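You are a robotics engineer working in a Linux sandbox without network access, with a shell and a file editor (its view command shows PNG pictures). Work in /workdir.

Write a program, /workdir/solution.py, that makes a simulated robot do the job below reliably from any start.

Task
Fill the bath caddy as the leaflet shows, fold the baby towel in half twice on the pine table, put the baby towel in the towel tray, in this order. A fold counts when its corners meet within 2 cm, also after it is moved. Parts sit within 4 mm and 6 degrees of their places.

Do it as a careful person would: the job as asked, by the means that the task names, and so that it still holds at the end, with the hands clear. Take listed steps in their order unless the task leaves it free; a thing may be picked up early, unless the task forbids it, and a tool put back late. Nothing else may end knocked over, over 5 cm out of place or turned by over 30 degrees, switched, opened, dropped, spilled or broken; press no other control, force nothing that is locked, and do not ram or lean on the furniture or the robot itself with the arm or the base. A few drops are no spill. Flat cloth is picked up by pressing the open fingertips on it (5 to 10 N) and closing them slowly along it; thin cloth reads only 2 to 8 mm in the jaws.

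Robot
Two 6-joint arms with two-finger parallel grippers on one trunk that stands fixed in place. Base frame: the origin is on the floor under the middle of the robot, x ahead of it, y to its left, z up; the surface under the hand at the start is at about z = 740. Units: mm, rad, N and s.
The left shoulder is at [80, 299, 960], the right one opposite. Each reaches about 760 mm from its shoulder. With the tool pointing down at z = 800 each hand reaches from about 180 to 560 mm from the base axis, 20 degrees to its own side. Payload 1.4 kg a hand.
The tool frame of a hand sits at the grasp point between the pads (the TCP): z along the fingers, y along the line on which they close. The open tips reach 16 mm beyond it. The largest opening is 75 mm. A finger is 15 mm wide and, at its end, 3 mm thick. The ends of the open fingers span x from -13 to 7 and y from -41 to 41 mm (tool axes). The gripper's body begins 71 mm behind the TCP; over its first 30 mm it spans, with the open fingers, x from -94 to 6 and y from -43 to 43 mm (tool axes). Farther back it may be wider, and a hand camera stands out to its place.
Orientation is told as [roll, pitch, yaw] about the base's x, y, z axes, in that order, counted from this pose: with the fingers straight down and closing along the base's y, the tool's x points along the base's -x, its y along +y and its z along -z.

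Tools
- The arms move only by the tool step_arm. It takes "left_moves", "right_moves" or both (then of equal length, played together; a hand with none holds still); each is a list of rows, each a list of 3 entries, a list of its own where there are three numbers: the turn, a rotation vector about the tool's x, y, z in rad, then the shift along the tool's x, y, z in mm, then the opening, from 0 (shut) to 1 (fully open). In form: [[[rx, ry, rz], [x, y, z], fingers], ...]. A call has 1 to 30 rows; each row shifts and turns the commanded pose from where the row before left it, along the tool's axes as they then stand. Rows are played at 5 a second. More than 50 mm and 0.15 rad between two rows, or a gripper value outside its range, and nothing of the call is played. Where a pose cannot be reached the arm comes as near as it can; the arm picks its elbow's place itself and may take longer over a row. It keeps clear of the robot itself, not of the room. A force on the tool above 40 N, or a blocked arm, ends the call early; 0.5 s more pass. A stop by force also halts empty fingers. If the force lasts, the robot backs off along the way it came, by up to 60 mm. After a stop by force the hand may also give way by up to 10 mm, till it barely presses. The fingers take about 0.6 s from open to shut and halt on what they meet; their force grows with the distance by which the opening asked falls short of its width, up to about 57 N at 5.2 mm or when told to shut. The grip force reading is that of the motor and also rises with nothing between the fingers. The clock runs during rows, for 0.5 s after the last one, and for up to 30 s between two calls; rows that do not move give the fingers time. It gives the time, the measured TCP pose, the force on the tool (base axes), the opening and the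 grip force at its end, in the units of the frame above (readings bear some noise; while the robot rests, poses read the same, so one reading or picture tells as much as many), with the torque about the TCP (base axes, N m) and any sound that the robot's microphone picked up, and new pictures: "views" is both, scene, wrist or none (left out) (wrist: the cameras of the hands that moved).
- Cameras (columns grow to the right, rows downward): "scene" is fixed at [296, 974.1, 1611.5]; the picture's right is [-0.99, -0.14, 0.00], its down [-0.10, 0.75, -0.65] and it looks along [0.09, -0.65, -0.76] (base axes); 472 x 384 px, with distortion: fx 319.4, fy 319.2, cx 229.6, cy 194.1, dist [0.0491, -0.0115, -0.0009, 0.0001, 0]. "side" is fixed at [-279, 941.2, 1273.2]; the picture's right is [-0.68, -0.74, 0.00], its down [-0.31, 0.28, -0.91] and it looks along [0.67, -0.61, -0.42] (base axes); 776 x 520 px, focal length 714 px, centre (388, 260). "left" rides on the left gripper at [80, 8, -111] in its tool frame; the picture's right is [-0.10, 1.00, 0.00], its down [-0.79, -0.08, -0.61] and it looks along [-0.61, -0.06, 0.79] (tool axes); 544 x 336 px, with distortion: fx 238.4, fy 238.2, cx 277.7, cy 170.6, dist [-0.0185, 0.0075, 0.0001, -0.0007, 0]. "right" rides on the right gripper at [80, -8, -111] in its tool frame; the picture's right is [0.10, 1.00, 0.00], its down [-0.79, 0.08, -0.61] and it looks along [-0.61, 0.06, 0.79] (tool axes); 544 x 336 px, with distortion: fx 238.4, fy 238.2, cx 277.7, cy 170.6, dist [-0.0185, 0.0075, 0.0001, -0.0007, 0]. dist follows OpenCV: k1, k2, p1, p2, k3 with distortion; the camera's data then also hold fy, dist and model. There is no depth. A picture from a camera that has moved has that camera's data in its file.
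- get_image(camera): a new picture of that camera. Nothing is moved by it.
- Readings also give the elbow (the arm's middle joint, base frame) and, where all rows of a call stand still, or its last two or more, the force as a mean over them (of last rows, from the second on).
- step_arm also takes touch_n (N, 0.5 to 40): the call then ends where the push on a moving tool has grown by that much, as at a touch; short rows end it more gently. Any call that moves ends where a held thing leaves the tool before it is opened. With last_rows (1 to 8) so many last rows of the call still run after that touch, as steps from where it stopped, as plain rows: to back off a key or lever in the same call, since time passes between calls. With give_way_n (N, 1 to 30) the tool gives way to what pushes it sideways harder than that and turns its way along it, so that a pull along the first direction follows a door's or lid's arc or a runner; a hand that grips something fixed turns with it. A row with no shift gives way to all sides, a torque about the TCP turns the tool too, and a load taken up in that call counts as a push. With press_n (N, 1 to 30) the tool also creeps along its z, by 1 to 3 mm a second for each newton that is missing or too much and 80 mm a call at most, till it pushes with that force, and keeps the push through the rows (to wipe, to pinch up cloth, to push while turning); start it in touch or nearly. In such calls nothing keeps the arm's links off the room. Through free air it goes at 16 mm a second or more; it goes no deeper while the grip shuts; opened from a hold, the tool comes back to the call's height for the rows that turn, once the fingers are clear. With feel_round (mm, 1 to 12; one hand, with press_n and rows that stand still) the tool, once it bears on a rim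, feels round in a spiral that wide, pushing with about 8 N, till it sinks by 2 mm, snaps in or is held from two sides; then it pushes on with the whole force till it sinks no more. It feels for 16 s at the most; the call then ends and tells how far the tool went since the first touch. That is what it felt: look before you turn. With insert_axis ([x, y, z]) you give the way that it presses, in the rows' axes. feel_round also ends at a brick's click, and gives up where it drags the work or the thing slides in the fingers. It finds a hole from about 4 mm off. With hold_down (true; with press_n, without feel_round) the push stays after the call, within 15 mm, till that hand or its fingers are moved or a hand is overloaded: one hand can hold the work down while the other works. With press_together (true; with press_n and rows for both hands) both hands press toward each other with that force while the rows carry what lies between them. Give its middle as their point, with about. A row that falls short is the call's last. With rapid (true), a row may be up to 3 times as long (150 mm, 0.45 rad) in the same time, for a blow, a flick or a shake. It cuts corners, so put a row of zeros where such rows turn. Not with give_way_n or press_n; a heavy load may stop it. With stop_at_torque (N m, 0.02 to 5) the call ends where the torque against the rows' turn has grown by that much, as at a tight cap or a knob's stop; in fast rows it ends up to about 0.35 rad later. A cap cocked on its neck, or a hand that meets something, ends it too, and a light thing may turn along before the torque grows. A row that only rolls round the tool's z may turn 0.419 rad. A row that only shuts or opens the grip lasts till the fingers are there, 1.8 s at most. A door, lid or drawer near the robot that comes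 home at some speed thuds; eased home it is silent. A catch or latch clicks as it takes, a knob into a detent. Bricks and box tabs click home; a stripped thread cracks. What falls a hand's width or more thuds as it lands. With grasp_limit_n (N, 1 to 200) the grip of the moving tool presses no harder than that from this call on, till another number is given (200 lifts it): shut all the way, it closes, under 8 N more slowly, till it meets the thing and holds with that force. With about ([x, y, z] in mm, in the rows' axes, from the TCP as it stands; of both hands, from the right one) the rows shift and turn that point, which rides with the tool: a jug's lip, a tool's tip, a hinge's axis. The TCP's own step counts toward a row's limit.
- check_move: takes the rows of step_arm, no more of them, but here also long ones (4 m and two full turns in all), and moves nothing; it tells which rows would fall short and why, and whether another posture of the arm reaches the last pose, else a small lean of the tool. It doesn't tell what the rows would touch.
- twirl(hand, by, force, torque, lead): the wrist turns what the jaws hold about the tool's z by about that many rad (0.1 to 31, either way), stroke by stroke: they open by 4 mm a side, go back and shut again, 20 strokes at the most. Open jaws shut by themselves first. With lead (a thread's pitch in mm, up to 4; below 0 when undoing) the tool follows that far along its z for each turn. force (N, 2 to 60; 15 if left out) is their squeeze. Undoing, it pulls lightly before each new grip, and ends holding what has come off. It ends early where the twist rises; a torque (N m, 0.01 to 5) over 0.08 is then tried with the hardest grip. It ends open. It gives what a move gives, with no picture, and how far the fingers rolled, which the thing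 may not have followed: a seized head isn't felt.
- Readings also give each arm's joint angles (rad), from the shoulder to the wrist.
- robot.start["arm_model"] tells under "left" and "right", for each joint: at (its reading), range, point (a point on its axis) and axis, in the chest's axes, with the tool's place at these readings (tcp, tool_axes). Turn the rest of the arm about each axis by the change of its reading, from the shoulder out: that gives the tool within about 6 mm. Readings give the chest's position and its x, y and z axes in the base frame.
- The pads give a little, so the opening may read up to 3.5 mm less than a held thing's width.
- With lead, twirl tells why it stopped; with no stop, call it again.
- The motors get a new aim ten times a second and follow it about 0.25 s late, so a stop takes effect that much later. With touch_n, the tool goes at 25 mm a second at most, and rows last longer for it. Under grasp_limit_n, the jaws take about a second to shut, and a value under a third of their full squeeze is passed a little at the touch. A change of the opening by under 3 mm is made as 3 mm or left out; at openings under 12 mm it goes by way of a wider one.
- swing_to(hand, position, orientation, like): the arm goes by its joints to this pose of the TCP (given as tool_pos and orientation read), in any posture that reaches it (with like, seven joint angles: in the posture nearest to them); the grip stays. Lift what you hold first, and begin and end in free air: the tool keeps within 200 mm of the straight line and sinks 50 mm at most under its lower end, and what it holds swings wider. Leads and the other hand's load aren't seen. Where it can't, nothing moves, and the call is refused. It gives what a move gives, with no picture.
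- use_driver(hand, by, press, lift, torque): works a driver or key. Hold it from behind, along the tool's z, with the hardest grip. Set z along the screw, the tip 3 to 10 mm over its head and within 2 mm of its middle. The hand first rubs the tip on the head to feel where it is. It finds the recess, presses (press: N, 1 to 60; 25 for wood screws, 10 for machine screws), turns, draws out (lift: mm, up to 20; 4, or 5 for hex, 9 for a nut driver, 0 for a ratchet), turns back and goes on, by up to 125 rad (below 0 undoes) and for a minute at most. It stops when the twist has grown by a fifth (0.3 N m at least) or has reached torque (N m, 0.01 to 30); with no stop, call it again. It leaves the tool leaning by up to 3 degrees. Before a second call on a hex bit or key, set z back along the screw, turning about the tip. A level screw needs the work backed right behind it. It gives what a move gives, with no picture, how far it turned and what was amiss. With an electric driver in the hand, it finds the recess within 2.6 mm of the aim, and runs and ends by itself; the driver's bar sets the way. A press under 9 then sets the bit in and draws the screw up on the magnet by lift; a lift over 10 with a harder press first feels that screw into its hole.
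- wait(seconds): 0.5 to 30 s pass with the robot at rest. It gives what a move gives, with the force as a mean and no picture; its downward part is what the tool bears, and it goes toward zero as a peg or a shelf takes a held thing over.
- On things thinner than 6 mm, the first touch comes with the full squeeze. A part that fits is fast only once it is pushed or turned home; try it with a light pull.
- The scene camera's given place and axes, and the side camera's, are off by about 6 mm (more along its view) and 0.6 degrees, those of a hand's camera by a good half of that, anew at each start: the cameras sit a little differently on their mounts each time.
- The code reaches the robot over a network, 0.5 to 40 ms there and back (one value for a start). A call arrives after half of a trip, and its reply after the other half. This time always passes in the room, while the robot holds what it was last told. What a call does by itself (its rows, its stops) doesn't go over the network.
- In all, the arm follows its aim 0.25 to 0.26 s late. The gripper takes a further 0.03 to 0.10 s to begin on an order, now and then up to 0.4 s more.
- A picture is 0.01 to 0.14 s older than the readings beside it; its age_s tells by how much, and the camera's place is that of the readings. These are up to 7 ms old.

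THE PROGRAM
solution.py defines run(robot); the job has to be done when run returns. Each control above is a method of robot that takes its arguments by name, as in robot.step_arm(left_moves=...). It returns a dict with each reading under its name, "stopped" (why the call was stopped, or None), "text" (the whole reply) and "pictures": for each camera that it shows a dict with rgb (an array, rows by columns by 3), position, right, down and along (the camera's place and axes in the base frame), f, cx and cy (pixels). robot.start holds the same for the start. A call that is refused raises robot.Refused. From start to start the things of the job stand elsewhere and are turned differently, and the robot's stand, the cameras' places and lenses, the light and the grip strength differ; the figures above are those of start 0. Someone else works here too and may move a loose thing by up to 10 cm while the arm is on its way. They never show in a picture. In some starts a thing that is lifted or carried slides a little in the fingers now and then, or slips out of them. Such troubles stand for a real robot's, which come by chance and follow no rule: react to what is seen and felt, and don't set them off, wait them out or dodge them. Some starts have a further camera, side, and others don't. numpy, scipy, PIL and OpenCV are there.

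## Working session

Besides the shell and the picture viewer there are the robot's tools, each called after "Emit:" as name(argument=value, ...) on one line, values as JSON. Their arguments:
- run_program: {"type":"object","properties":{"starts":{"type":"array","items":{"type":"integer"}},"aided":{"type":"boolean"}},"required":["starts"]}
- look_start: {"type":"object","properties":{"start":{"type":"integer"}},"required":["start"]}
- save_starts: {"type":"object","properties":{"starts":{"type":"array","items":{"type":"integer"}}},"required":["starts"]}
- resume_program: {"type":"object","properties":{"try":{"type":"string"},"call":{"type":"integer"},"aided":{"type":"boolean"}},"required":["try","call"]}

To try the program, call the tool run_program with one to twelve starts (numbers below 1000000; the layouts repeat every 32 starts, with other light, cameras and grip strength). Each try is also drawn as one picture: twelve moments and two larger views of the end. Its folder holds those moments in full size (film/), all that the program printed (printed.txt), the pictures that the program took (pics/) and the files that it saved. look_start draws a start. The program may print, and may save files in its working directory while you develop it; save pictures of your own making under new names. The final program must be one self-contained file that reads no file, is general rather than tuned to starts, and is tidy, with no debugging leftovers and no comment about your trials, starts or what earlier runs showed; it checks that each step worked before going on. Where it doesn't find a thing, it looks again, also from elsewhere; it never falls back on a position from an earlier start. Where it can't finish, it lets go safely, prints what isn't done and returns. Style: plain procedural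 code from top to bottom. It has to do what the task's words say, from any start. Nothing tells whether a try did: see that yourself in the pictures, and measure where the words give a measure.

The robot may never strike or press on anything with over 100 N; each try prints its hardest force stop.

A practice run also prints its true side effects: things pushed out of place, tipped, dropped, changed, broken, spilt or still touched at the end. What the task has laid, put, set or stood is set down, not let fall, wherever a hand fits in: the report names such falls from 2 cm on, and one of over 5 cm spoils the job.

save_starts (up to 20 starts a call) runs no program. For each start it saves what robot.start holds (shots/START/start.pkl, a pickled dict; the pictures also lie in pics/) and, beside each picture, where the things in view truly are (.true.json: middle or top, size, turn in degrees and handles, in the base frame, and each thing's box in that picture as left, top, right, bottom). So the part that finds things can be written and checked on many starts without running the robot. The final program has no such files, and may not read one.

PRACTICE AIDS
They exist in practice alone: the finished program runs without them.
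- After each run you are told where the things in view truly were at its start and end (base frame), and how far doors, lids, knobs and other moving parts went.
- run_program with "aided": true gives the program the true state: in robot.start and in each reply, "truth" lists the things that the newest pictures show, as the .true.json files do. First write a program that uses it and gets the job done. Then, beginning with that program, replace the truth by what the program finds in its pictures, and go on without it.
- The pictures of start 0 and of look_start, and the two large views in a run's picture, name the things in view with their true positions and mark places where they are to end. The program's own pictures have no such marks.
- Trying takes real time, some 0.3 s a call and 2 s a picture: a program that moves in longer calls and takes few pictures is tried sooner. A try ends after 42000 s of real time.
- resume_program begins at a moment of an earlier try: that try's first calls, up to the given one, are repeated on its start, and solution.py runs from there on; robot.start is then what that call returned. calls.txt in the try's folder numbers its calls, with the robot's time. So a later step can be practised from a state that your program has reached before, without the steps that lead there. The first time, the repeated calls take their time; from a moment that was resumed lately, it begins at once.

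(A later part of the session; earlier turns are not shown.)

```bash
cd /workdir && cat src/p0_head.py src/p1_arm.py src/p1b_solids.py
```

```text
"""Fill the bath caddy, fold the baby towel twice and lay it in the towel tray.

Both arms are first calibrated on the caddy with their hand cameras. After that every
thing is measured in a picture just before it is gripped, in the hand, and in its place.
Units are mm and rad, in the base frame.
"""
from itertools import product
from types import SimpleNamespace as Record

import cv2
import numpy as np
from scipy.optimize import least_squares
from scipy.spatial.transform import Rotation

TABLE = 740.0
UP = np.array([0.0, 0.0, 1.0])


class Trouble(Exception):
    """A step did not work out; the text says why."""


# ---------------------------------------------------------------- kinematics

DOWNWARD = np.diag([-1.0, 1.0, -1.0])
WRIST_TO_TCP = np.array([44.0, 0.0, 166.3])
FOREARM = np.hypot(60.0, 245.0)
JOINT_LOW = np.array([-1.9, -1.535, 0.035, -1.535, -1.535, -2.059])
JOINT_HIGH = np.array([1.9, 2.059, 3.054, 1.535, 1.535, 2.059])


def rot_x(a):
    c, s = np.cos(a), np.sin(a)
    return np.array([[1, 0, 0], [0, c, -s], [0, s, c]])


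def rot_y(a):
    c, s = np.cos(a), np.sin(a)
    return np.array([[c, 0, s], [0, 1, 0], [-s, 0, c]])


def rot_z(a):
    c, s = np.cos(a), np.sin(a)
    return np.array([[c, -s, 0], [s, c, 0], [0, 0, 1]])


def rot(vector):
    return cv2.Rodrigues(np.array(vector, float))[0]


def rot_vector(R):
    return Rotation.from_matrix(R).as_rotvec()


def unit(vector):
    return vector / np.linalg.norm(vector)


def wrap(a, period=2 * np.pi):
    return (a + period / 2) % period - period / 2


def yaw_of(R):
    return np.arctan2(R[1, 0], R[0, 0])


def compose(a, b):
    return a[0] + a[1] @ b[0], a[1] @ b[1]


def invert(pose):
    return -pose[1].T @ pose[0], pose[1].T


def placed(points, pose):
    return points @ pose[1].T + pose[0]


def tool_axes(yaw, lean=0.0):
    """Fingers closing level, across the direction yaw, with their tips leaning toward it."""
    return rot_z(yaw) @ rot_y(-lean) @ DOWNWARD


def shoulder(arm):
    return np.array([60.0, 300.0 * arm.side, 960.0]) + arm.shift


def as_drawn(arm):
    """The arm without its calibration, as its readings have it."""
    return Record(side=arm.side, shift=np.zeros(3), tilt=np.eye(3))


def heading(arm, point):
    return np.arctan2(point[1] - 300.0 * arm.side, point[0] - 60.0)


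def chain(arm, q):
    """The tool's pose, and a point on and the direction of each joint's axis."""
    base = arm.tilt @ rot_z(q[0])
    upper = base @ rot_y(q[1])
    fore = upper @ rot_y(q[2])
    hand = fore @ rot_y(q[3])
    R = hand @ rot_x(q[4]) @ rot_z(q[5])
    points = shoulder(arm) + np.cumsum(
        [np.zeros(3), base[:, 0] * 20, upper[:, 2] * 264, fore @ [-60, 0, 245], hand[:, 2] * 74, np.zeros(3)], 0)
    axes = np.array([base[:, 2], base[:, 1], base[:, 1], base[:, 1], hand[:, 0], R[:, 2]])
    return points[5] + R @ WRIST_TO_TCP, R, points, axes


def forward(arm, q):
    return chain(arm, q)[:2]


def inverse(arm, p, R):
    """Joint angles for a tool pose, or None beyond the arm's length."""
    w = (p - R @ WRIST_TO_TCP - shoulder(arm)) @ arm.tilt
    turn = np.arctan2(w[1], w[0])
    M = rot_z(-turn) @ arm.tilt.T @ R
    pitch = np.arctan2(M[0, 2], M[2, 2]) % (2 * np.pi)
    N = rot_y(-pitch) @ M
    u, v = np.hypot(w[0], w[1]) - 20 - 74 * np.sin(pitch), w[2] - 74 * np.cos(pitch)
    c = (u * u + v * v - 264 ** 2 - FOREARM ** 2) / (2 * 264 * FOREARM)
    if abs(c) > 1:
        return None
    bend = np.arccos(c)
    q1 = np.arctan2(u, v) - np.arctan2(FOREARM * np.sin(bend), 264 + FOREARM * np.cos(bend))
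    q2 = bend + np.arctan2(60, 245)
    return np.array([turn, q1, q2, pitch - q1 - q2, np.arctan2(-N[1, 2], N[2, 2]), np.arctan2(-N[0, 1], N[0, 0])])


def motors_for(arm, p, R):
    """Motor angles that bring the calibrated tool to a pose, or None."""
    q = inverse(arm, np.asarray(p, float), R)
    return None if q is None else q - arm.offsets


def slack(q):
    """How far a posture is from the ends of the joints and from the stretched elbow."""
    if q is None:
        return -1.0
    return min((q - JOINT_LOW).min(), (JOINT_HIGH - q).min(), (q[2] - 0.42) / 2)


def elbow_bend(arm, q):
    """The elbow's angle, less what a forward shift of the shoulder takes of it. Under about 1, the tool strays from its readings."""
    return 0.24 + np.arccos(min(np.cos(q[2] - 0.24) + max(arm.shift[0], 0) / 129, 1))


def reaches(arm, p, R, margin=0.04):
    return slack(motors_for(arm, p, R)) > margin


# -------------------------------------------------------------------- motion
# A joint sticks until its command leads it by a certain angle. That lead is added
# to the commands, and trimmed from the readings wherever the arm stops in free air.

GEAR_PLAY = np.array([0.35, 0.06, 0.025, 0.06, 0.1, 0.12])
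PLAY_ENDS = np.array([0.008, 0.04, 0.03, 0.03, 0.03, 0.03])
RUN_IN = np.array([[0.006, 0.008, 0.012, 0.012, 0.008, 0.01], [0.006, 0.026, 0.012, 0.012, 0.008, 0.01]])
ROW_UNITS = np.repeat([np.radians(0.01), 0.1], 3)


def read_pose(reply, hand):
    R = Rotation.from_euler("xyz", reply[hand + "_orientation"]).as_matrix() @ DOWNWARD
    return np.array(reply[hand + "_tool_pos"], float), R


def take_readings(arm, reply):
    q = inverse(as_drawn(arm), *read_pose(reply, arm.hand))
    arm.q = arm.q if q is None else q
    arm.width = reply[arm.hand + "_gripper_width"]


def new_arm(robot, hand):
    arm = Record(robot=robot, hand=hand, side=1 if hand == "left" else -1, grip=1.0, q=None,
                 offsets=np.zeros(6), shift=np.zeros(3), tilt=np.eye(3), trim=np.zeros((2, 6)), remainder=np.zeros(6))
    take_readings(arm, robot.start)
    arm.command = arm.q.copy()
    p, R = read_pose(robot.start, hand)
    view = view_of(robot.start["pictures"][hand])
    arm.mount = arm.given_mount = (R.T @ (view.p - p), R.T @ view.R)
    return arm


def gear_angles(arm):
    """The motor angles less the play that the motors' pull takes up."""
    return arm.q - GEAR_PLAY * np.clip(arm.command - arm.q, -PLAY_ENDS, PLAY_ENDS)


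def tool_pose(arm):
    return forward(arm, gear_angles(arm) + arm.offsets)


def leads(arm, q):
    """The leads at which the joints begin to turn backward (row 0) and forward (row 1)."""
    reach = np.linalg.norm((chain(arm, q)[2][4] - shoulder(arm))[:2])
    band = np.array([6.5, 6 + 0.048 * reach, 16.5, 18, 16, 13]) * 1e-3
    middle = np.array([0, -4, 0, -1, 0, 0]) * 1e-3
    return np.array([middle - band, middle + band]) + arm.trim


def row_between(arm, a, b, grip):
    """The row from one joint command to another; what its rounding loses is carried over."""
    (pa, Ra), (pb, Rb) = forward(arm, a), forward(arm, b)
    wanted = np.r_[rot_vector(Ra.T @ Rb), Ra.T @ (pb - pa)] + arm.remainder
    row = np.round(wanted / ROW_UNITS) * ROW_UNITS
    arm.remainder = wanted - row
    return [row[:3].tolist(), row[3:].tolist(), float(grip)]


def regain_command(arm, reply):
    """Where the arm stopped or fell short, the command is unknown: set it to the pose that the arm has."""
    arm.command, arm.remainder = arm.q.copy(), np.zeros(6)
    try:
        take_readings(arm, arm.robot.swing_to(hand=arm.hand, position=reply[arm.hand + "_tool_pos"], like=reply[arm.hand + "_joint angles"],
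                                              orientation=reply[arm.hand + "_orientation"]))
    except arm.robot.Refused:
        pass


def play(tracks, **options):
    """Send joint commands. A track is (arm, commands, openings); all are equally long."""
    arms = [track[0] for track in tracks]
    rows, sent = [], [[arm.command for arm in arms]]
    for k in range(len(tracks[0][1])):
        starts, goals = sent[-1], [np.clip(track[1][k], JOINT_LOW + 0.002, JOINT_HIGH - 0.002) for track in tracks]
        parts = 1
        for arm, a, b in zip(arms, starts, goals):
            (pa, Ra), (pb, Rb) = forward(arm, a), forward(arm, b)
            parts = max(parts, int(np.linalg.norm(pb - pa) / 44) + 1, int(np.linalg.norm(rot_vector(Ra.T @ Rb)) / 0.13) + 1)
        for n in range(parts):
            sent.append([a + (b - a) * (n + 1) / parts for a, b in zip(starts, goals)])
            rows.append([row_between(arm, a, b, track[2][k]) for arm, a, b, track in zip(arms, sent[-2], sent[-1], tracks)])
    for first in range(0, len(rows), 30):
        last = min(first + 30, len(rows))
        reply = arms[0].robot.step_arm(**{arm.hand + "_moves": [row[i] for row in rows[first:last]]
                                          for i, arm in enumerate(arms)}, **options)
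        for i, arm in enumerate(arms):
            take_readings(arm, reply)
            arm.command, arm.grip = sent[last][i], rows[last - 1][i][2]
        if reply["stopped"]:
            for arm in arms:
                regain_command(arm, reply)
            raise Trouble(str(reply["stopped"]))
    return reply


def with_leads(arm, postures):
    """Commands that make the joints follow a list of postures, and each joint's last run in one direction."""
    lead, at, run, commands = arm.command - arm.q, arm.q.copy(), np.zeros(6), []
    for q in postures:
        step = np.where(np.abs(q - at) > 0.0012, q - at, 0)
        backward, onward = leads(arm, q)
        lead = np.where(step > 0, onward, np.where(step < 0, backward, lead))
        run = np.where(run * step < 0, step, run + step)
        at = at + step
        commands.append(at + lead)
    return commands, run


def follow(*tracks, rest=1, learn=0.15, settle=0, **options):
    """Run (arm, postures) tracks together and come to rest; learn is 0 where the tool may touch something.
    Settling rows hardly move, and even out the scatter of the last step."""
    plans = [(arm, *with_leads(arm, postures)) for arm, postures in tracks]
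    ends = [0.0005 * (k % 2) for k in range(1, settle + 1)] + [0] * rest
    reply = play([(arm, commands + [commands[-1] + end * np.sign(run) for end in ends], [arm.grip] * (len(commands) + len(ends)))
                  for arm, commands, run in plans], **options)
    for (arm, postures), (_, _, run) in zip(tracks, plans):
        for j in np.flatnonzero(np.abs(run) > 0.003):
            arm.trim[int(run[j] > 0), j] += learn * np.clip(postures[-1][j] - arm.q[j], -0.02, 0.02)
        arm.trim = arm.trim.clip(-0.03, 0.03)
        if learn and np.abs(postures[-1] - arm.q).max() > 0.05:
            regain_command(arm, reply)
            arm.trim[:] = 0
    return reply


def line(arm, start, end, step, about=np.zeros(3), count=None):
    """Postures on the straight way between two tool poses; about is the tool's point that goes straight."""
    (pa, Ra), (pb, Rb) = start, end
    a, b = pa + Ra @ about, np.asarray(pb, float) + Rb @ about
    turn = rot_vector(Ra.T @ Rb)
    count = count or int(max(np.linalg.norm(b - a) / step, np.linalg.norm(turn) / (step * 0.004))) + 1
    postures = []
    for k in range(1, count + 1):
        R = Ra @ rot(turn * k / count)
        postures.append(motors_for(arm, a + (b - a) * k / count - R @ about, R))
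    if min(slack(q) for q in postures) < -0.03:
        raise Trouble("a pose is out of reach")
    return postures


def run_in(arm, p, R, back, rows=4):
    """Postures that come to a pose from p + back so that every joint ends turning one known way."""
    goal, start = motors_for(arm, p, R), motors_for(arm, p + back, R)
    if goal is None or start is None:
        raise Trouble("a pose is out of reach")
    way = np.where(goal - start < -0.002, -1, 1)
    span = way * np.maximum(np.abs(goal - start), np.where(way > 0, RUN_IN[1], RUN_IN[0]))
    return [goal - span * k / rows for k in (rows, *range(rows, -1, -1))]


def move(arm, p, R, back=None, within=2.0, tries=4, step=30.0, about=np.zeros(3)):
    """Go straight to a pose. With back, arrive from that offset, again and again till the tool's
    point about is within so many mm. Gives the error left."""
    p = np.asarray(p, float)
    if back is None:
        follow((arm, line(arm, tool_pose(arm), (p, R), step, about)))
    for attempt in range(0 if back is None else tries):
        way = line(arm, tool_pose(arm), (p + back, R), step, about)[:-1]
        follow((arm, way + run_in(arm, p, R, back)), learn=0.6 / (1 + 0.4 * attempt), settle=4)
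        error = miss(arm, p, R, about)
        if np.linalg.norm(error - 0.6 * back * (error @ back) / (back @ back)) < within:
            break
        if attempt and np.linalg.norm(error) > 9:
            raise Trouble("the hand did not get to its goal")
    return miss(arm, p, R, about)


def miss(arm, p, R, about=np.zeros(3)):
    """The way from where the tool's point about is to where a pose puts it."""
    at, axes = tool_pose(arm)
    return p - at + (R - axes) @ about


def sink(arm, p, R, about, depth):
    """From a pose that was reached from above, go on down step by step till the tool bears on something.
    Gives the way from that pose to where the tool's point about met it, or to the end."""
    before = motors_for(arm, p, R)
    lead, ways = arm.command - before, [-miss(arm, p, R, about)]
    drops = np.unique(np.minimum(np.cumsum([0, 3, 3, 3, 3] + [4] * 20), depth))
    for k in range(1, len(drops)):
        q = line(arm, (p, R), (p - drops[k] * UP, R), 0, count=1)[0]
        play([(arm, [q + lead + end * np.sign(q - before) for end in (0, 0.0005, 0, 0)], [arm.grip] * 4)])
        ways.append(-miss(arm, p, R, about))
        if k > 2 and ways[k - 2][2] - ways[k][2] < 0.45 * (drops[k] - drops[k - 2]):
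            return np.r_[ways[k - 1][:2], ways[k][2]]
        before = q
    return ways[-1]


def joint_line(start, goal, step=0.09):
    count = int(np.abs(goal - start).max() / step) + 1
    return [start + (goal - start) * (k + 1) / count for k in range(count)]


def swing(arm, goal):
    """Go by the joints to a posture."""
    follow((arm, joint_line(arm.q, goal)), rest=3, learn=0.15)


def set_fingers(arm, opening, rows=1, **options):
    """Go to an opening in mm, evenly over so many rows."""
    grips = np.linspace(min(arm.grip, max(arm.width, opening) / 75), opening / 75, rows + 1)[1:].clip(0, 1)
    return play([(arm, [arm.command] * (rows + 1), [*grips, grips[-1]])], **options)


# -------------------------------------------------------------------- solids
# A solid is a rounded box: the x and y of its middle, its half length and width,
# its corner radius, its foot and its top.

def gather(bodies):
    """The solids of (pose, solids) pairs as arrays."""
    rows = [(p + R @ [x, y, (foot + top) / 2], R, (length, width, (top - foot) / 2), radius)
            for (p, R), solids in bodies for x, y, length, width, radius, foot, top in solids]
    return Record(**dict(zip(("middles", "axes", "halves", "radii"), map(np.array, zip(*rows)))))


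def clearance(spheres, solids):
    """The least gap between any sphere and any solid."""
    over = np.abs((spheres[None, :, :3] - solids.middles[:, None]) @ solids.axes) - solids.halves[:, None]
    x, y, z = over[..., 0] + solids.radii[:, None], over[..., 1] + solids.radii[:, None], over[..., 2]
    side = np.hypot(x.clip(0), y.clip(0)) + np.minimum(np.maximum(x, y), 0) - solids.radii[:, None]
    return (np.hypot(side.clip(0), z.clip(0)) + np.minimum(np.maximum(side, z), 0) - spheres[:, 3]).min()


def screened(eye, points, solids):
    """Which points a solid hides from an eye."""
    if solids is None:
        return np.zeros(len(points), bool)
    start, way = (eye - solids.middles)[:, None] @ solids.axes, (points - eye) @ solids.axes + 1e-9
    a, b = (-solids.halves[:, None] - start) / way, (solids.halves[:, None] - start) / way
    enter, leave = np.minimum(a, b).max(2), np.maximum(a, b).min(2)
    return ((enter < leave) & (enter < 1) & (enter > 0)).any(0)
```

```bash
cd /workdir && cat dev/common.py dev/spyt.py dev/tail_t.py dev/build.sh; cat tmp/sn.py tmp/ed.py; ls; ls runs 2>/dev/null | tail
```

```text
import pickle,time,sys,json
sys.path.insert(0,'/workdir/tmp')
np.set_printoptions(precision=1,suppress=True,linewidth=220)
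_f=open('log.txt','w')
def P(*a): print(*a,file=_f,flush=True)
def TR(robot,cam='scene'):
    r=robot.get_image(camera=cam);return {t['name']:t for t in r['truth']}
def save_state(robot,L,Rt,extra=None):
    pickle.dump(([{k:v for k,v in vars(a).items() if k!='robot'} for a in(L,Rt)],extra),open('state.pkl','wb'))
def load_state(robot,path):
    d,extra=pickle.load(open(path,'rb'));[x.setdefault('tilt',np.eye(3)) for x in d];return Record(robot=robot,**d[0]),Record(robot=robot,**d[1]),extra
def setup(robot):
    L,Rt=new_arm(robot,'left'),new_arm(robot,'right')
    swing(Rt,motors_for(Rt,[300,-330,1000],tool_axes(0,.1)))
    cad=find_caddy(L);cad=calibrate(L,cad,[100,100,300],8)
    swing(L,motors_for(L,[200,600,1000],tool_axes(1.1,0)))
    c2=calibrate(Rt,cad,[.5,.5,2],7)
    swing(Rt,motors_for(Rt,[300,-330,1000],tool_axes(0,.1)))
    return L,Rt,cad
def corners(robot,cam='side'):
    t=TR(robot,cam)['baby towel'];return np.array(t['own_corners'],float)
def jac(arm):
    p,R,points,axes=chain(arm,arm.q);return np.vstack([np.cross(axes,p-points).T,axes.T])
class Cap(BaseException): pass
class Counted:
    cap=1e9
    def __init__(s,r,n=0): s.r=r;s.n=n;s.start=r.start;s.Refused=r.Refused;s.arms=None;s.extra=None
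    def __getattr__(s,k):
        f=getattr(s.r,k)
        def g(**kw):
            if s.n>s.cap: raise Cap()
            s.n+=1;s.last=f(**kw);return s.last
        return g
def mark(robot):
    pickle.dump(([{k:v for k,v in vars(a).items() if k!='robot'} for a in robot.arms],Record(**{k:v for k,v in vars(robot.extra).items() if k!='arms'})),open('state%d.pkl'%robot.n,'wb'));return robot.n
def resume(robot,run,n):
    import os
    robot=Counted(robot,n);f='/workdir/runs/%s/state%d.pkl'%(run,n)
    L,Rt,robot.extra=load_state(robot,f if os.path.exists(f) else '/workdir/runs/%s/state.pkl'%run);robot.arms=[L,Rt];return robot,L,Rt

# ---- dev logging for the towel
import functools,traceback
G=Record(robot=None,truth=[],last=None)
def spy(name,after=None,before=None):
    f=globals()[name]
    @functools.wraps(f)
    def g(*a,**k):
        if before: before(*a,**k)
        r=f(*a,**k)
        if after: after(r,*a,**k)
        return r
    globals()[name]=g
def pack(v):
    d={k:x for k,x in vars(v).items() if k in('rgb','hidden','p','R','focal','centre','dist','tool','angles')};d['rgb']=cv2.imencode('.png',v.rgb)[1];d['hidden']=cv2.imencode('.png',v.hidden.astype(np.uint8))[1];return d
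def _look(r,arm):
    G.truth=G.robot.last.get('truth',[]);r.n=G.robot.n
    if G.keep: pickle.dump((pack(r),G.truth),open('v%d.pkl'%r.n,'wb'))
G.keep=False
spy('look',_look)
def tw(T): return next((t for t in T if t['name']=='baby towel'),None)
def snap(tag,cam=None):
    T=G.robot.get_image(camera=cam or ('side' if 'side' in G.robot.start['pictures'] or G.side else 'scene'))['truth'];t=tw(T) or tw(G.robot.get_image(camera='scene')['truth'])
    G.T={x['name']:x for x in T}
    if t is None: P('SNAP',tag,'unseen');return
    c=np.array(t['own_corners'],float);G.c=c;G.t=t
    P('SNAP',tag,mark(G.robot),c.ravel().astype(int),t['top_z'],t.get('lies_open'));return c
G.side=False
def _edge(r,views,edge,half,*a):
    t=tw(G.truth)
    if r is None or t is None: P(' EDGE',G.robot.n,None if r is None else (r[0][0],r[1]));return
    (p,R),h=r;c=placed(np.array(t['own_corners'],float),invert((p,R)))
    P(' EDGE',G.robot.n,p[:2],'yaw %.1f half %.1f'%(np.degrees(wrap(yaw_of(R),np.pi/2)),h),'moved',placed(p,invert(edge))[:2],'true',[(k,int(round(x[0])),int(round(x[1]))) for k,x in enumerate(c) if abs(x[0])<50])
spy('see_edge',_edge)
spy('see_towel',lambda r,*a:P(' BOX',G.robot.n,r[1][0][:2],'%.1f'%np.degrees(yaw_of(r[1][1])),r[2]))
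def _tray(r,*a):
    t=next((t for t in G.truth if t['name']=='towel tray'),None)
    P('TRAY',G.robot.n,r[0][:2],t and (r[0][:2]-t['top'][:2],round(np.degrees(wrap(yaw_of(r[1])-np.radians(t['yaw']+90),np.pi)),1)))
spy('see_tray',_tray)
spy('patch_box',lambda r,views,colour,h:P(' sky',r and r[1]) if colour=='sky' else None)
def _grip(r,arms,paths,grip):
    P(' GRIP',G.robot.n,r,[(a.hand[0],a.width,-miss(a,*path[-1],PINCH),'push %.0f'%np.linalg.norm((path[-1][0]-path[0][0])[:2]),path[0][1][:2,2]*100,path[-1][1][:2,2]*100) for a,path in zip(arms,paths)]);snap('grip')
spy('grip_edge',_grip)
def _glide(r,arms,paths,**k): G.last=[(a.hand[0],a.width,-miss(a,*path[-1],PINCH),path[-1][1][:2,2]*100) for a,path in zip(arms,paths)]
spy('glide',_glide)
def _carry(r,*a,**k): P(' CARRY',G.robot.n,G.last);snap('carry')
spy('carry',_carry)
spy('free_lane',lambda r,*a:P(' lane',r))
spy('regain_command',None,lambda arm,reply:P('REGAIN',G.robot.n,arm.hand,reply['stopped'],(arm.command-arm.q)*1e3))
def rel(tag):
    c=snap(tag);e=c[0]-c[3] if tag=='flat' else None
    P('REL',tag,((c[:3]-c[3])[:,:2]).ravel().astype(int) if tag!='fold1' else np.r_[(c[0]-c[3])[:2],(c[1]-c[2])[:2]].astype(int),'z',(c[:,2]-740).astype(int),'max %.0f'%(max(np.linalg.norm((a-b)[:2]) for a in c for b in c) if tag!='fold1' else max(np.linalg.norm((c[0]-c[3])[:2]),np.linalg.norm((c[1]-c[2])[:2]))))
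def true_world(robot,cad):
    T=robot.get_image(camera='scene')['truth'];things=leaflet_parts();N={'soap':'baby soap','duck':'little duck','thermometer':'bath thermometer','hairbrush':'baby hairbrush'}
    divs=[t for t in T if t['name']=='caddy divider'];D={t['name']:t for t in T}
    for th in things:
        t=(divs.pop() if divs else None) if 'divider' in th.name else D.get(N.get(th.name,th.name))
        if t:
            R=rot_z(np.radians(t['yaw']));th.pose=(np.array([*t['centre'][:2],t['foot_top_z'][0]],float)-(R[:,0]*3 if 'brush' in th.name else 0),R)
    return Record(caddy=cad,things=things,leaflet=None,stands={t.name:(t.pose,[t.stand]) for t in things if t.stand and t.pose},doubted=False)
def auto(robot,table):
    p=np.r_[robot.start['left_tool_pos'],robot.start['right_tool_pos']];best=None
    for run,n in table:
        r,L,Rt=resume(robot,run,n);d=np.linalg.norm(np.r_[forward(as_drawn(L),L.q)[0],forward(as_drawn(Rt),Rt.q)[0]]-p)
        if best is None or d<best[0]: best=(d,r,L,Rt,run,n)
    P('resumed',round(best[0],1),best[4:]);G.robot=best[1];G.side=True
    try: G.robot.get_image(camera='side')
    except Exception: G.side=False
    G.robot.extra.arms=list(best[2:4]);G.keep=True
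    return best[1:4]
def in_tray(tag):
    T={x['name']:x for x in G.robot.get_image(camera='scene')['truth']};tr=T.get('towel tray') or G.T.get('towel tray');t=G.t
    if tr is None: return P('notray')
    F=(np.array(tr['top'],float),rot_z(np.radians(tr['yaw']+90)));b=placed(np.array(t['corners'],float),invert(F));c=placed(G.c,invert(F))
    P('TRAYFIT',tag,'box',b.astype(int).ravel(),'centre',placed(np.array(t['centre']),invert(F)).astype(int),'rel',(c[:3]-c[3])[:,:2].astype(int).ravel(),tr['top'],tr['yaw']+90)
def run(robot):
    robot=Counted(robot);G.robot=robot;L,Rt,cad=setup(robot);robot.arms=[L,Rt];robot.cap=400
    world=robot.extra=true_world(robot,cad);world.arms=[L,Rt];G.keep=True
    try:
        snap('flat');see_tray(Rt,world)
        fold_away([L,Rt],world);rel('fold1')
        fold_aside(Rt if G.c[:,1].mean()<90 else L,world);rel('fold2')
        put_in_tray(Rt,world);rel('tray');in_tray('end')
        see_towel([L,Rt],world,14)
    except Exception: P(traceback.format_exc()[-300:])
    except Cap: P('Error: CAP')
#!/bin/bash
# build.sh [tail files...] : concatenates src parts and dev tails into solution.py
cd /workdir; cat src/p*.py "$@" > solution.py; python3 -c "import ast;ast.parse(open('/workdir/solution.py').read())"; cat src/p*.py > dev/lib.py
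# sn.py RUN first last [cols] : crops of the side snaps round the towel (indices of SNAP lines)
from data import *
from mont import mont
ims=[]
for arg in sys.argv[1:]:
    run,idx=arg.split(':');d=glob.glob('/workdir/runs/%s'%run)[0];log=[l for l in open(d+'/log.txt') if l.startswith('SNAP') and 'unseen' not in l]
    fs=sorted(f for f in glob.glob(d+'/pics/*_side.png') if '/000_' not in f) or sorted(f for f in glob.glob(d+'/pics/*_scene.png') if '/000_' not in f)[1:]
    if open(d+'/log.txt').read().startswith('resumed'): fs=fs[len(fs)-len(log):]
    for i in map(int,idx.split(',')):
        l=log[i];c=np.array(l[l.index('[')+1:l.index(']')].split(),float).reshape(4,3);v=pic(fs[i%len(log)]);m=project(v,c.mean(0)+[-40,-30,30])[0];z=3 if 'side' in fs[0] else 5
        im=cv2.resize(cv2.getRectSubPix(v.rgb[...,::-1].copy(),(int(660/z),int(480/z)),(float(m[0]),float(m[1]))),(495,360),interpolation=cv2.INTER_CUBIC)
        cv2.putText(im,run[-2:]+' '+' '.join(l.split()[1:3]),(5,15),0,.5,(0,0,255));ims.append(im)
cv2.imwrite('/workdir/tmp/a.png',mont(ims,min(3,len(ims))))

import re
def sub(f,a,b,n=1):
    f='/workdir/src/'+f+'.py' if '/' not in f else f
    s=open(f).read();assert s.count(a)>=1,(f,a);open(f,'w').write(s.replace(a,b) if n==0 else s.replace(a,b,n))
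def subdef(f,name,new):
    f='/workdir/src/'+f+'.py' if '/' not in f else f
    s=open(f).read();a=s.index('def %s('%name);m=re.search(r'\n\n\n',s[a:]);b=a+m.start() if m else len(s.rstrip('\n'))
    open(f,'w').write(s[:a]+new.strip('\n')+s[b:] if new.strip() else s[:a]+s[b:].lstrip('\n'))
dev
pics
runs
shots
solution.py
src
src_049
src_050
src_051
start0
tmp
051_start8
052_start0
052_start12
052_start19
052_start20
052_start23
052_start26
053_start12
053_start20
053_start26
```

```bash
cd /workdir && cat src/p5_plan.py src/p4_things.py
```

```text
# ------------------------------------------------------------------ planning

LEANS = np.arange(-1.3, 1.31, 0.1)
APPROACH = 70.0
GRIP_GAP, RELEASE_GAP = 7.0, 2.0
PALM = np.array([[x, y, -70, 17] for x in (-79, -56, -32, -9) for y in (-28, 0, 28)] + [[-44, 0, z, 33] for z in (-100, -130, -166)]
                + [[x, 8, -125, 16] for x in (5, 30, 55)] + [[88, 8, -118, 23]], float)


def finger_spheres(opening):
    """Spheres (x, y, z, radius) that fill the two fingers."""
    spheres = []
    for z in (14.5, 10, 5, 0, -6, -13, -21, -30, -40, -52):
        radius = np.interp(z, [-47, -27, -7, 3, 16], [23, 15, 9, 6, 3]) / 2
        back = np.interp(z, [-48, -42, -33, -7, 16], [-93, -63, -45, -23, -5])
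        spheres += [[x, side * (opening / 2 + radius), z, radius] for side in (1, -1)
                    for x in np.linspace(back + radius, 7 - radius, int((7 - back) / max(2 * radius, 7)) + 2)]
    return np.array(spheres)


def hand_spheres(opening):
    return np.vstack([finger_spheres(opening), PALM])


def arm_spheres(arm, q, spheres):
    """The tool's spheres and those of the wrist and forearm, in the room."""
    p, R, points, axes = chain(arm, q + arm.offsets)
    links = [[*points[4] - 63 * axes[4], 42], [*points[3], 48], [*0.7 * points[3] + 0.3 * points[2], 45]]
    return np.vstack([np.c_[spheres[:, :3] @ R.T + p, spheres[:, 3]], links])


def bodies(world, but=()):
    """The pose and solids of all that is known to stand about."""
    found = [((np.zeros(3), np.eye(3)), ROBOT_SOLIDS), (world.caddy, CADDY_SOLIDS), *world.stands.values()]
    if world.leaflet is not None:
        found.append(((world.leaflet[0], world.leaflet[1] @ rot_y(np.arctan(LEAFLET_SLOPE))), [LEAFLET_SOLID]))
    return found + [(thing.pose, thing.solids) for thing in world.things
                    if thing.pose is not None and all(thing is not other for other in but)]


def obstacles(world, but=()):
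    return gather(bodies(world, but))


def in_caddy(world, point):
    return np.abs(placed(point, invert(world.caddy))[:2] / [133, 71]).max() < 1


def grip_gap(world, thing):
    """How far from each side of a thing the open jaws come down."""
    return 4.0 if in_caddy(world, thing.pose[0]) and not thing.socket else GRIP_GAP


def lowest(spheres):
    return (spheres[:, 2] - spheres[:, 3]).min()


def grasps_of(thing):
    """Every way to hold a thing, with the tool's pose in the thing's frame; those that leave its foot out of sight
    are disliked, and so are those like one that has failed."""
    own = gather([((np.zeros(3), np.eye(3)), thing.solids)])
    grasps = []
    for number, (point, bite, width, ways, dislike) in enumerate(thing.grips):
        for way in ways:
            for step, lean in enumerate(LEANS):
                R = tool_axes(2 * np.pi * way / YAWS, lean)
                p = point - R[:, 2] * (16 - bite)
                if clearance(np.c_[PALM[:, :3] @ R.T + p, PALM[:, 3]], own) > 1:
                    across, _, along = (placed(thing.points, invert((p, R))) - [80, 8, -111]).T
                    unseen = np.clip(((across / along).max() + 0.12) / 0.03, 0, 3) ** 2
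                    tried = sum(number == key[0] and abs(wrap(way - key[1], YAWS)) < 3 and abs(step - key[2]) < 3 for key in thing.spurned)
                    grasps.append(Record(key=(number, way, step), tool=(p, R), point=np.array(point, float), width=width,
                                         dislike=dislike + unseen + 4 * tried))
    return grasps


def grasp_cost(arm, solids, pose, grasp, spheres, lift):
    """How awkward it is to come to a thing at this pose with open jaws, and to lift it; inf if it can't be done."""
    p, R = compose(pose, grasp.tool)
    if R[2, 2] > -0.2 or abs(R[2, 1]) > 0.3:
        return np.inf
    postures = []
    for offset in (0 * UP, lift * UP, -APPROACH * R[:, 2], lift / 2 * UP, -APPROACH / 2 * R[:, 2]):
        postures.append(motors_for(arm, p + offset, R))
        if slack(postures[-1]) < 0.035:
            return np.inf
    spheres = np.vstack([arm_spheres(arm, q, spheres) for q in postures])
    free, room, bend = clearance(spheres, solids), min(map(slack, postures)), min(elbow_bend(arm, q) for q in postures)
    if free < 0 or lowest(spheres) < TABLE + 0.5:
        return np.inf
    return ((max(10 - free, 0) / 3) ** 2 + (max(0.15 - room, 0) / 0.07) ** 2 + (max(1.15 - bend, 0) / 0.25) ** 2
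            + 3 * (1 + R[2, 2]) * (3 if R[2, 0] > 0 else 1) + (postures[0][5] / 2) ** 2)


def grasp_costs(arm, solids, pose, grasps, gap, lift):
    hands = {width: hand_spheres(min(width + 2 * gap, 75)) for width in {grasp.width for grasp in grasps}}
    return np.array([grasp_cost(arm, solids, pose, grasp, hands[grasp.width], lift) for grasp in grasps])


def ways_to_put(arm, solids, thing, grasps, pose, lift):
    """For each grasp, the cost of setting the thing at a pose or at the best one that is alike, and that pose."""
    costs = dict(zip((grasp.key for grasp in grasps), grasp_costs(arm, solids, pose, grasps, RELEASE_GAP, lift)))
    best = [min((costs.get((number, (way + turn) % YAWS, step), np.inf), turn) for turn in range(0, YAWS, YAWS // thing.alike))
            for number, way, step in (grasp.key for grasp in grasps)]
    return np.array([cost for cost, _ in best]), [(pose[0], pose[1] @ rot_z(2 * np.pi * turn / YAWS)) for _, turn in best]


def place_of(caddy, thing):
    return compose(caddy, (thing.place, np.eye(3)))


def cheapest(picks, puts, grasps, final):
    costs, poses = puts
    k = (picks + costs).argmin()
    return Record(cost=picks[k] + costs[k], grasp=grasps[k], goal=poses[k], final=final)


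def free_spot(solids, avoid=()):
    """An empty spot of the table within easy reach, away from the points to avoid."""
    def worth(spot):
        gap = min([clearance(np.array([[*spot + 20 * UP, 0]]), solids), *(np.linalg.norm(spot - point) - 130 for point in avoid)])
        return min(gap, 90) - 0.1 * np.linalg.norm(spot[:2] - [350, 350])
    return max(grid(np.array([430, 500, TABLE]), 90, 240, 15), key=worth)


def halts(world, thing, solids):
    """Standing poses at which a thing may be gripped anew: turned where it stands or at its place, or at a free spot."""
    turns = [rot_z(turn) for turn in np.radians([-120, -90, -60, -30, 30, 60, 90, 120])]
    if thing.foot:
        p, R = place_of(world.caddy, thing)
        return [(p, turn @ R) for turn in turns if thing.alike == 1]
    spot = free_spot(solids)
    return ([(thing.pose[0], turn @ rot_z(yaw_of(thing.pose[1]))) for turn in turns if is_upright(thing.pose) and thing.alike < YAWS]
            + [(spot, rot_z(yaw)) for yaw in np.arange(0, 2 * np.pi / thing.alike - 0.01, np.pi / 6)])


def plan_transfer(arm, world, thing, gone=()):
    """The grasp for a thing and the pose to bring it to: its place or, where no grasp does for both, a halt on the way."""
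    solids, grasps = obstacles(world, [thing, *gone]), grasps_of(thing)
    dislikes = np.array([grasp.dislike for grasp in grasps])
    picks = grasp_costs(arm, solids, thing.pose, grasps, grip_gap(world, thing), 45) + dislikes
    steep = (np.abs(LEANS[[grasp.key[2] for grasp in grasps]]) - 0.4).clip(0) * 15 * len(thing.spurned) * thing.socket
    puts = []
    for lift, tilt in [(0, np.eye(3)), *thing.releases]:
        costs, poses = ways_to_put(arm, solids, thing, grasps, compose(place_of(world.caddy, thing), (lift * UP, tilt)), 50 - lift)
        puts.append((costs + lift / 3 + steep, poses))
    plans = [cheapest(picks, put, grasps, True) for put in puts]
    last = np.min([costs for costs, _ in puts], 0) + dislikes
    if min(plan.cost for plan in plans) > 10 + picks.min() + last.min():
        for halt in halts(world, thing, solids):
            costs, poses = ways_to_put(arm, solids, thing, grasps, halt, 50 if thing.foot else 30)
            if halt[0] is thing.pose[0]:
                costs, poses = grasp_costs(arm, solids, halt, grasps, GRIP_GAP, 5), [halt] * len(grasps)
            plans.append(cheapest(picks, (costs, poses), grasps, bool(thing.foot)))
            if np.isfinite(plans[-1].cost):
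                plans[-1].cost += 8 + (grasp_costs(arm, solids, halt, grasps, GRIP_GAP, 45) + last).min()
    return min(plans, key=lambda plan: plan.cost)


def plan_aside(arm, world, thing, avoid):
    solids, grasps = obstacles(world, [thing]), grasps_of(thing)
    picks = grasp_costs(arm, solids, thing.pose, grasps, GRIP_GAP, 45) + [grasp.dislike for grasp in grasps]
    spot = free_spot(solids, avoid)
    return min((cheapest(picks, ways_to_put(arm, solids, thing, grasps, (spot, rot_z(yaw)), 30), grasps, False)
                for yaw in np.arange(0, 2 * np.pi / thing.alike - 0.01, np.pi / 4)), key=lambda plan: plan.cost)


def next_move(arm, world, thing):
    """The thing to move and its plan: this one, or first another that stands in the hand's way."""
    plan = plan_transfer(arm, world, thing)
    ends = [thing.pose[0], place_of(world.caddy, thing)[0]]
    ends += [end - 120 * rot_z(heading(arm, end))[:, 0] for end in ends]
    loose = [other for other in world.things if other is not thing and other.pose is not None and not other.placed and not other.foot]
    loose.sort(key=lambda other: min(np.linalg.norm(other.pose[0] - end) for end in ends))
    for count in range(1, len(loose) + 1 if plan.cost > 20 else 0):
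        if plan_transfer(arm, world, thing, loose[:count]).cost < min(plan.cost - 12, 30):
            aside = plan_aside(arm, world, loose[count - 1], ends)
            if np.isfinite(aside.cost):
                return loose[count - 1], aside
    if not np.isfinite(plan.cost):
        raise Trouble("no way to grip the " + thing.name + " was found")
    return thing, plan


def raised(arm, q, spheres, height):
    """A posture above the given one in which the spheres are over a height, leaning as far as that takes."""
    p, R = forward(arm, q + arm.offsets)
    turn = rot_z(heading(arm, p))
    for lean in sorted(np.arange(-0.7, 0.91, 0.05), key=abs):
        leaned = turn @ rot_y(-lean) @ turn.T @ R
        rise = max(height - p[2] - ((spheres[:, :3] @ leaned[2]) - spheres[:, 3]).min(), 0)
        above = motors_for(arm, p + rise * UP, leaned)
        if slack(above) > 0.02:
            return above
    return q


def route(arm, solids, spheres, goal, least):
    """Postures to a goal on the lowest way over a least height that keeps the spheres clear."""
    def gap(q):
        body = arm_spheres(arm, q, spheres)
        return min(clearance(body, solids), lowest(body) - TABLE)

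    wanted, ways = min(22, gap(arm.q) - 2, gap(goal) - 2), []
    for height in np.arange(least, TABLE + 231, 20):
        stops = [arm.q, raised(arm, arm.q, spheres, height), raised(arm, goal, spheres, height), goal]
        legs = [joint_line(a, b, 0.06) for a, b in zip(stops, stops[1:])]
        ways.append((min(min(map(gap, legs[0] + legs[2])) - wanted, min(map(gap, legs[1])) - 22), legs))
        if ways[-1][0] >= 0:
            break
    return max(ways, key=lambda way: way[0])[1]

# ---------------------------------------------------------------- the things
# Each has its frame at the middle of its foot. A grip is the point that is held, how far the
# tips reach past it, the width there, the directions in which the jaws may close and how little
# it is liked. A release is a lift and a tilt off the place that make room for the fingers.

FLOOR = 6.0
YAWS = 24
ANY_WAY, ACROSS_Y, ACROSS_X = range(YAWS), (0, YAWS // 2), (YAWS // 4, 3 * YAWS // 4)


def new_thing(name, place, parts, solids, grips, **traits):
    traits = dict(dict(alike=YAWS, socket=False, rim=34.0, foot=0.0, stand=None, squeeze=35.0, sway=(12, 8, 25), releases=[], fallen=[rot_x(np.pi / 2)]), **traits)
    return Record(name=name, place=np.array([*place, FLOOR]), parts=parts, solids=solids, grips=grips,
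                  points=np.vstack([points for points, _ in parts]), pose=None, placed=False, alarms=0, spurned=[], **traits)


def bottle(name, colours, x, r, h):
    body = turned((2.7, 0.955 * r), (h - 40, 0.965 * r), (h - 31, 0.73 * r + 2.7), (h - 23.5, 0.36 * r + 6.4), (h - 18, 9.7))
    return new_thing(name, (x, 40), [(body, colours), (turned((h - 18, 12), (h - 2, 12), (h, 10)), "white")],
                     [(0, 0, r, r, r, 0, h - 32), (0, 0, *[r / 2 + 6.5] * 3, 0, h - 22), (0, 0, 12, 12, 12, 0, h)],
                     [((0, 0, z), 11, 2 * r, ANY_WAY, 0) for z in range(max(h - 48, 54), 52, -16)] + [((0, 0, h - 9), 8, 24, ANY_WAY, 4)], socket=True)


def divider(name, x):
    return new_thing(name, (x, -29), [(plate(4, 73.2, 44.7) + 0.9 * UP, "teal")], [(0, 0, 2, 37, 0, 0, 46)],
                     [((0, 0, 35), 14, 4, ACROSS_X, 0)], alike=2, socket=True, rim=27.0, foot=6.0, stand=(0, 0, 9, 28, 0, -6, 15),
                     squeeze=45.0, fallen=[rot_y(np.pi / 2)])


def leaflet_parts():
    """The things for the caddy, in the leaflet's order."""
    body = np.maximum(oval((0, 0, 13.7), (25.5, 18.7, 18.4)), [-99, -99, 0])
    return [
        divider("first divider", -55), divider("second divider", 21),
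        new_thing("soap", (-93, -29), [(block(52, 36, (0, 12, 1.5), (3, 12, 0.6), (12, 12, 0), (23, 12, 1.9)), "lilac")],
                  [(0, 0, 26, 18, 10, 0, 24)], [((0, 0, 12), 8, 36, ACROSS_Y, 0), ((0, 0, 14), 5, 52, ACROSS_X, 1)],
                  alike=2, squeeze=20.0, releases=[(9, rot_y(-0.12)), (13, rot_y(-0.12)), (18, rot_y(-0.08))]),
        new_thing("cream jar", (-17, -29), [(turned((34, 22.7), (44, 22.7), (46, 20.5)), "red"), (turned((1.4, 22.1), (34, 22.1)), "white")],
                  [(0, 0, 23, 23, 23, 0, 47)], [((0, 0, 38), 10, 46, ANY_WAY, 0)], fallen=[rot_x(np.pi / 2), rot_x(np.pi)]),
        new_thing("duck", (59, -29), [(body, "yellow"), (oval((11, 0, 37), [12] * 3), "yellow"), (oval((-21.3, 0, 25.6), [5.6] * 3), "yellow"),
                                      (oval((25.3, 0, 34.8), (4.9, 5.8, 2.6)), "orange")],
                  [(0, 0, 26, 19, 19, 0, 27), (11, 0, 12, 12, 12, 0, 49)],
                  [((0, 0, 14), 10, 37, ACROSS_Y, 0), ((11, 0, 37), 6, 24, [k for k in ANY_WAY if k % 12 not in (4, 5, 6, 7, 8)], 12)],
                  alike=1, squeeze=8.0, sway=(16, 16, 150), fallen=[rot_x(1.4), rot_x(-1.4)]),
        bottle("bath foam bottle", "yellow white", -101, 20, 125), bottle("shampoo bottle", "blue", -45, 18.5, 118),
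        bottle("body milk bottle", "pink white", 11, 17, 108), bottle("massage oil bottle", "green", 67, 15, 98),
        new_thing("hairbrush", (116, -35), [(oval((8.1, 0, 105), (8.1, 14, 14)), "white"), (oval((0, 0, 105), (6, 16, 16)), "beech"),
                                            (turned((1, 7.2), (79, 7.3), (89, 5.3)), "beech")],
                  [(0, 0, 7.5, 7.5, 7.5, 0, 88), (4, 0, 11, 15, 6, 88, 120)], [((4, 0, 104), 14, 20, ACROSS_X, 0)],
                  alike=1, socket=True, sway=(50, 25, 25), foot=5.0, stand=(0, 31, 22, 52, 0, -5, 27), fallen=[rot_y(-np.pi / 2), rot_y(np.pi / 2)]),
        new_thing("thermometer", (116, 37), [(turned((9.5, 4.8), (13.5, 6.25), (99, 6.25), (102.5, 5), (104, 3.5)), "orange")], [(0, 0, 6.5, 6.5, 6.5, 0, 104)],
                  [((0, 0, 60), 12, 13, ANY_WAY, 0), ((0, 0, 88), 12, 13, ANY_WAY, 2)], socket=True, foot=5.0, stand=(0, 0, 22, 22, 22, -5, 27))]


CADDY_SOLIDS = [(0, 40, 133, 31, 0, 0, 40), (115, 0, 18, 71, 0, 0, 40), (0, -69, 133, 2, 0, 0, 33), (-131, 0, 2, 71, 0, 0, 33),
                *[(x, y, 7, 3.5, 0, 0, 33) for x in (-55, 21) for y in (-63.5, 5.5)]]
LEAFLET_SLOPE = 0.47
LEAFLET_SOLID = (100, 0, 100, 212, 0, 0, 300)
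ROBOT_SOLIDS = [(40, 0, 135, 450, 0, 780, 878), (60, 300, 55, 55, 50, 860, 1000), (60, -300, 55, 55, 50, 860, 1000)]


def is_upright(pose):
    return pose[1][2, 2] > 0.97


def probe_scores(views, probes, spots, turn):
    """How well points of known colours bear out each of some places, for a thing turned so."""
    total, count = np.zeros(len(spots)), np.full(len(spots), 0.4)
    for view in views:
        for points, colours in probes:
            pixels = project(view, spots[:, None] + points @ turn.T).reshape(len(spots), -1, 2)
            seen = in_sight(view, pixels) / (len(points) * len(probes))
            total += (sample(colour_map(view, colours), pixels) * seen).sum(1)
            count += seen.sum(1)
    return total / count


def grid(centre, half_x, half_y, step):
    return centre + np.array([[x, y, 0] for x in np.arange(-half_x, half_x + 1, step) for y in np.arange(-half_y, half_y + 1, step)])


def colour_spots(views, thing, height, known):
    """Places near which a picture shows a patch of the thing's colour, of about its size, each with that picture."""
    points, colours = thing.parts[0]
    size = np.sort(np.ptp(points, axis=0))[1:].prod()
    spots = []
    for view in views:
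        patch = (colour_map(view, colours.split()[0]) > 0.5) & ~view.hidden
        _, _, stats, middles = cv2.connectedComponentsWithStats(cv2.morphologyEx(np.uint8(patch), cv2.MORPH_OPEN, np.ones((2, 2))))
        for area, spot in zip(stats[1:, 4], on_level(view, middles, TABLE + height)[1:]):
            share = area * (np.linalg.norm(spot - view.p) / view.focal[0]) ** 2 / size
            if area > 14 and 0.06 < share < 5 and 130 < spot[0] < 860 and -150 < spot[1] < 1000:
                spots.append((min(share, 1) - screened(view.p, 3 * spot[None] - 2 * view.p, known)[0], spot, view))
    chosen = []
    for _, spot, view in sorted(spots, key=lambda item: -item[0]):
        if all(np.linalg.norm(spot - other) > 25 or view is not seen_in for other, seen_in in chosen):
            chosen.append((spot, view))
    return chosen[:18]


def colour_probes(thing):
    """Points spread through each part of a thing, with its colours."""
    random = np.random.default_rng(0)
    return [(random.dirichlet(np.full(len(points), 1.0 / len(points)), 30) @ points, colours) for points, colours in thing.parts]


def fit_resting(views, thing, pose, spread, screens, doubt=1):
    """Fit a resting thing in each picture; doubt is how far the cameras' heights and tilts may be off, in their usual errors.
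    Gives the best picture's pose and share, the most points in sight, and how much all the pictures together speak for it."""
    tilt, rise = (5 * doubt, 1.5 * doubt) if is_upright(pose) else (120, 4)
    fits = [fit_outline([view], thing.parts, pose, freedom(pose, [spread, spread, rise], [tilt, tilt, 150]), screens, (12, 8, 5, 3, 2, 2))
            for view in views if in_sight(view, project(view, placed(thing.points, pose))).any()]
    pose, share, _ = max(fits, key=lambda fit: (fit[1] - 0.3) * min(fit[2], 70), default=(pose, 0, 0))
    return Record(pose=pose, share=share, count=max((fit[2] for fit in fits), default=0),
                  support=sum((fit[1] - 0.3) * min(fit[2], 70) for fit in fits))


def search_thing(views, thing, tip, others, hints):
    """The best fit of a thing anywhere on the table, standing (tip is no turn) or tipped over, or None."""
    standing = tip[2, 2] > 0.9
    lift = thing.foot if standing else -(thing.points @ tip[2]).min()
    middle, solids = thing.parts[0][0].mean(0), gather(others)
    probes = colour_probes(thing)
    yaws = np.linspace(0, 2 * np.pi / (thing.alike if standing else 1), 1 if standing and thing.alike == YAWS else YAWS, endpoint=False)

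    def is_free(pose):
        return clearance(np.array([[*placed(middle, pose), 0]]), solids) > 2

    guesses = []
    for spot, view in colour_spots(views, thing, lift + middle @ tip[2], solids) + [(spot, None) for spot in hints]:
        options = []
        for turn in (rot_z(yaw) @ tip for yaw in yaws):
            spots = grid(np.r_[(spot - turn @ middle)[:2], TABLE + lift], *[21 if len(yaws) > 1 else 48] * 2, 3)
            scores = probe_scores(views, probes, spots, turn) + (probe_scores([view], probes, spots, turn) if view else 0.5)
            options.append((scores.max(), (spots[scores.argmax()], turn)))
        guesses += sorted((option for option in options if is_free(option[1])), key=lambda item: -item[0])[:3]
    fits = [fit_resting(views, thing, pose, 10, gather(others + [(pose, [thing.stand])]) if standing and thing.stand else solids)
            for score, pose in sorted(guesses, key=lambda item: -item[0])[:14] if score > 0.6]
    return max((fit for fit in fits if is_free(fit.pose) and fit.share > 0.45 and fit.support > 6), key=lambda fit: fit.support, default=None)


def find_leaflet(views):
    """The pose of the leaflet's foot: white above it, wood before and beside it."""
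    margin = [[LEAFLET_SLOPE * z, y, z] for z in (7, 14) for y in range(-200, 201, 25)] + [[LEAFLET_SLOPE * z, y, z] for z in (40, 80, 120) for y in (-203, 203)]
    wood = [[-9, y, 0] for y in range(-200, 201, 25)] + [[x, y, 0] for x in (0, 5, 10, 15) for y in (-222, 222)]
    probes = [(np.array(margin, float), "white"), (np.array(wood, float), "pine")]
    spots = grid(np.array([700, 400, TABLE]), 200, 300, 10)
    scores = [(probe_scores(views, probes, spots, rot_z(yaw)), yaw) for yaw in np.radians(np.arange(-36, 37, 3))]
    best, yaw = max(scores, key=lambda item: item[0].max())
    return (spots[best.argmax()], rot_z(yaw)), best.max()
```

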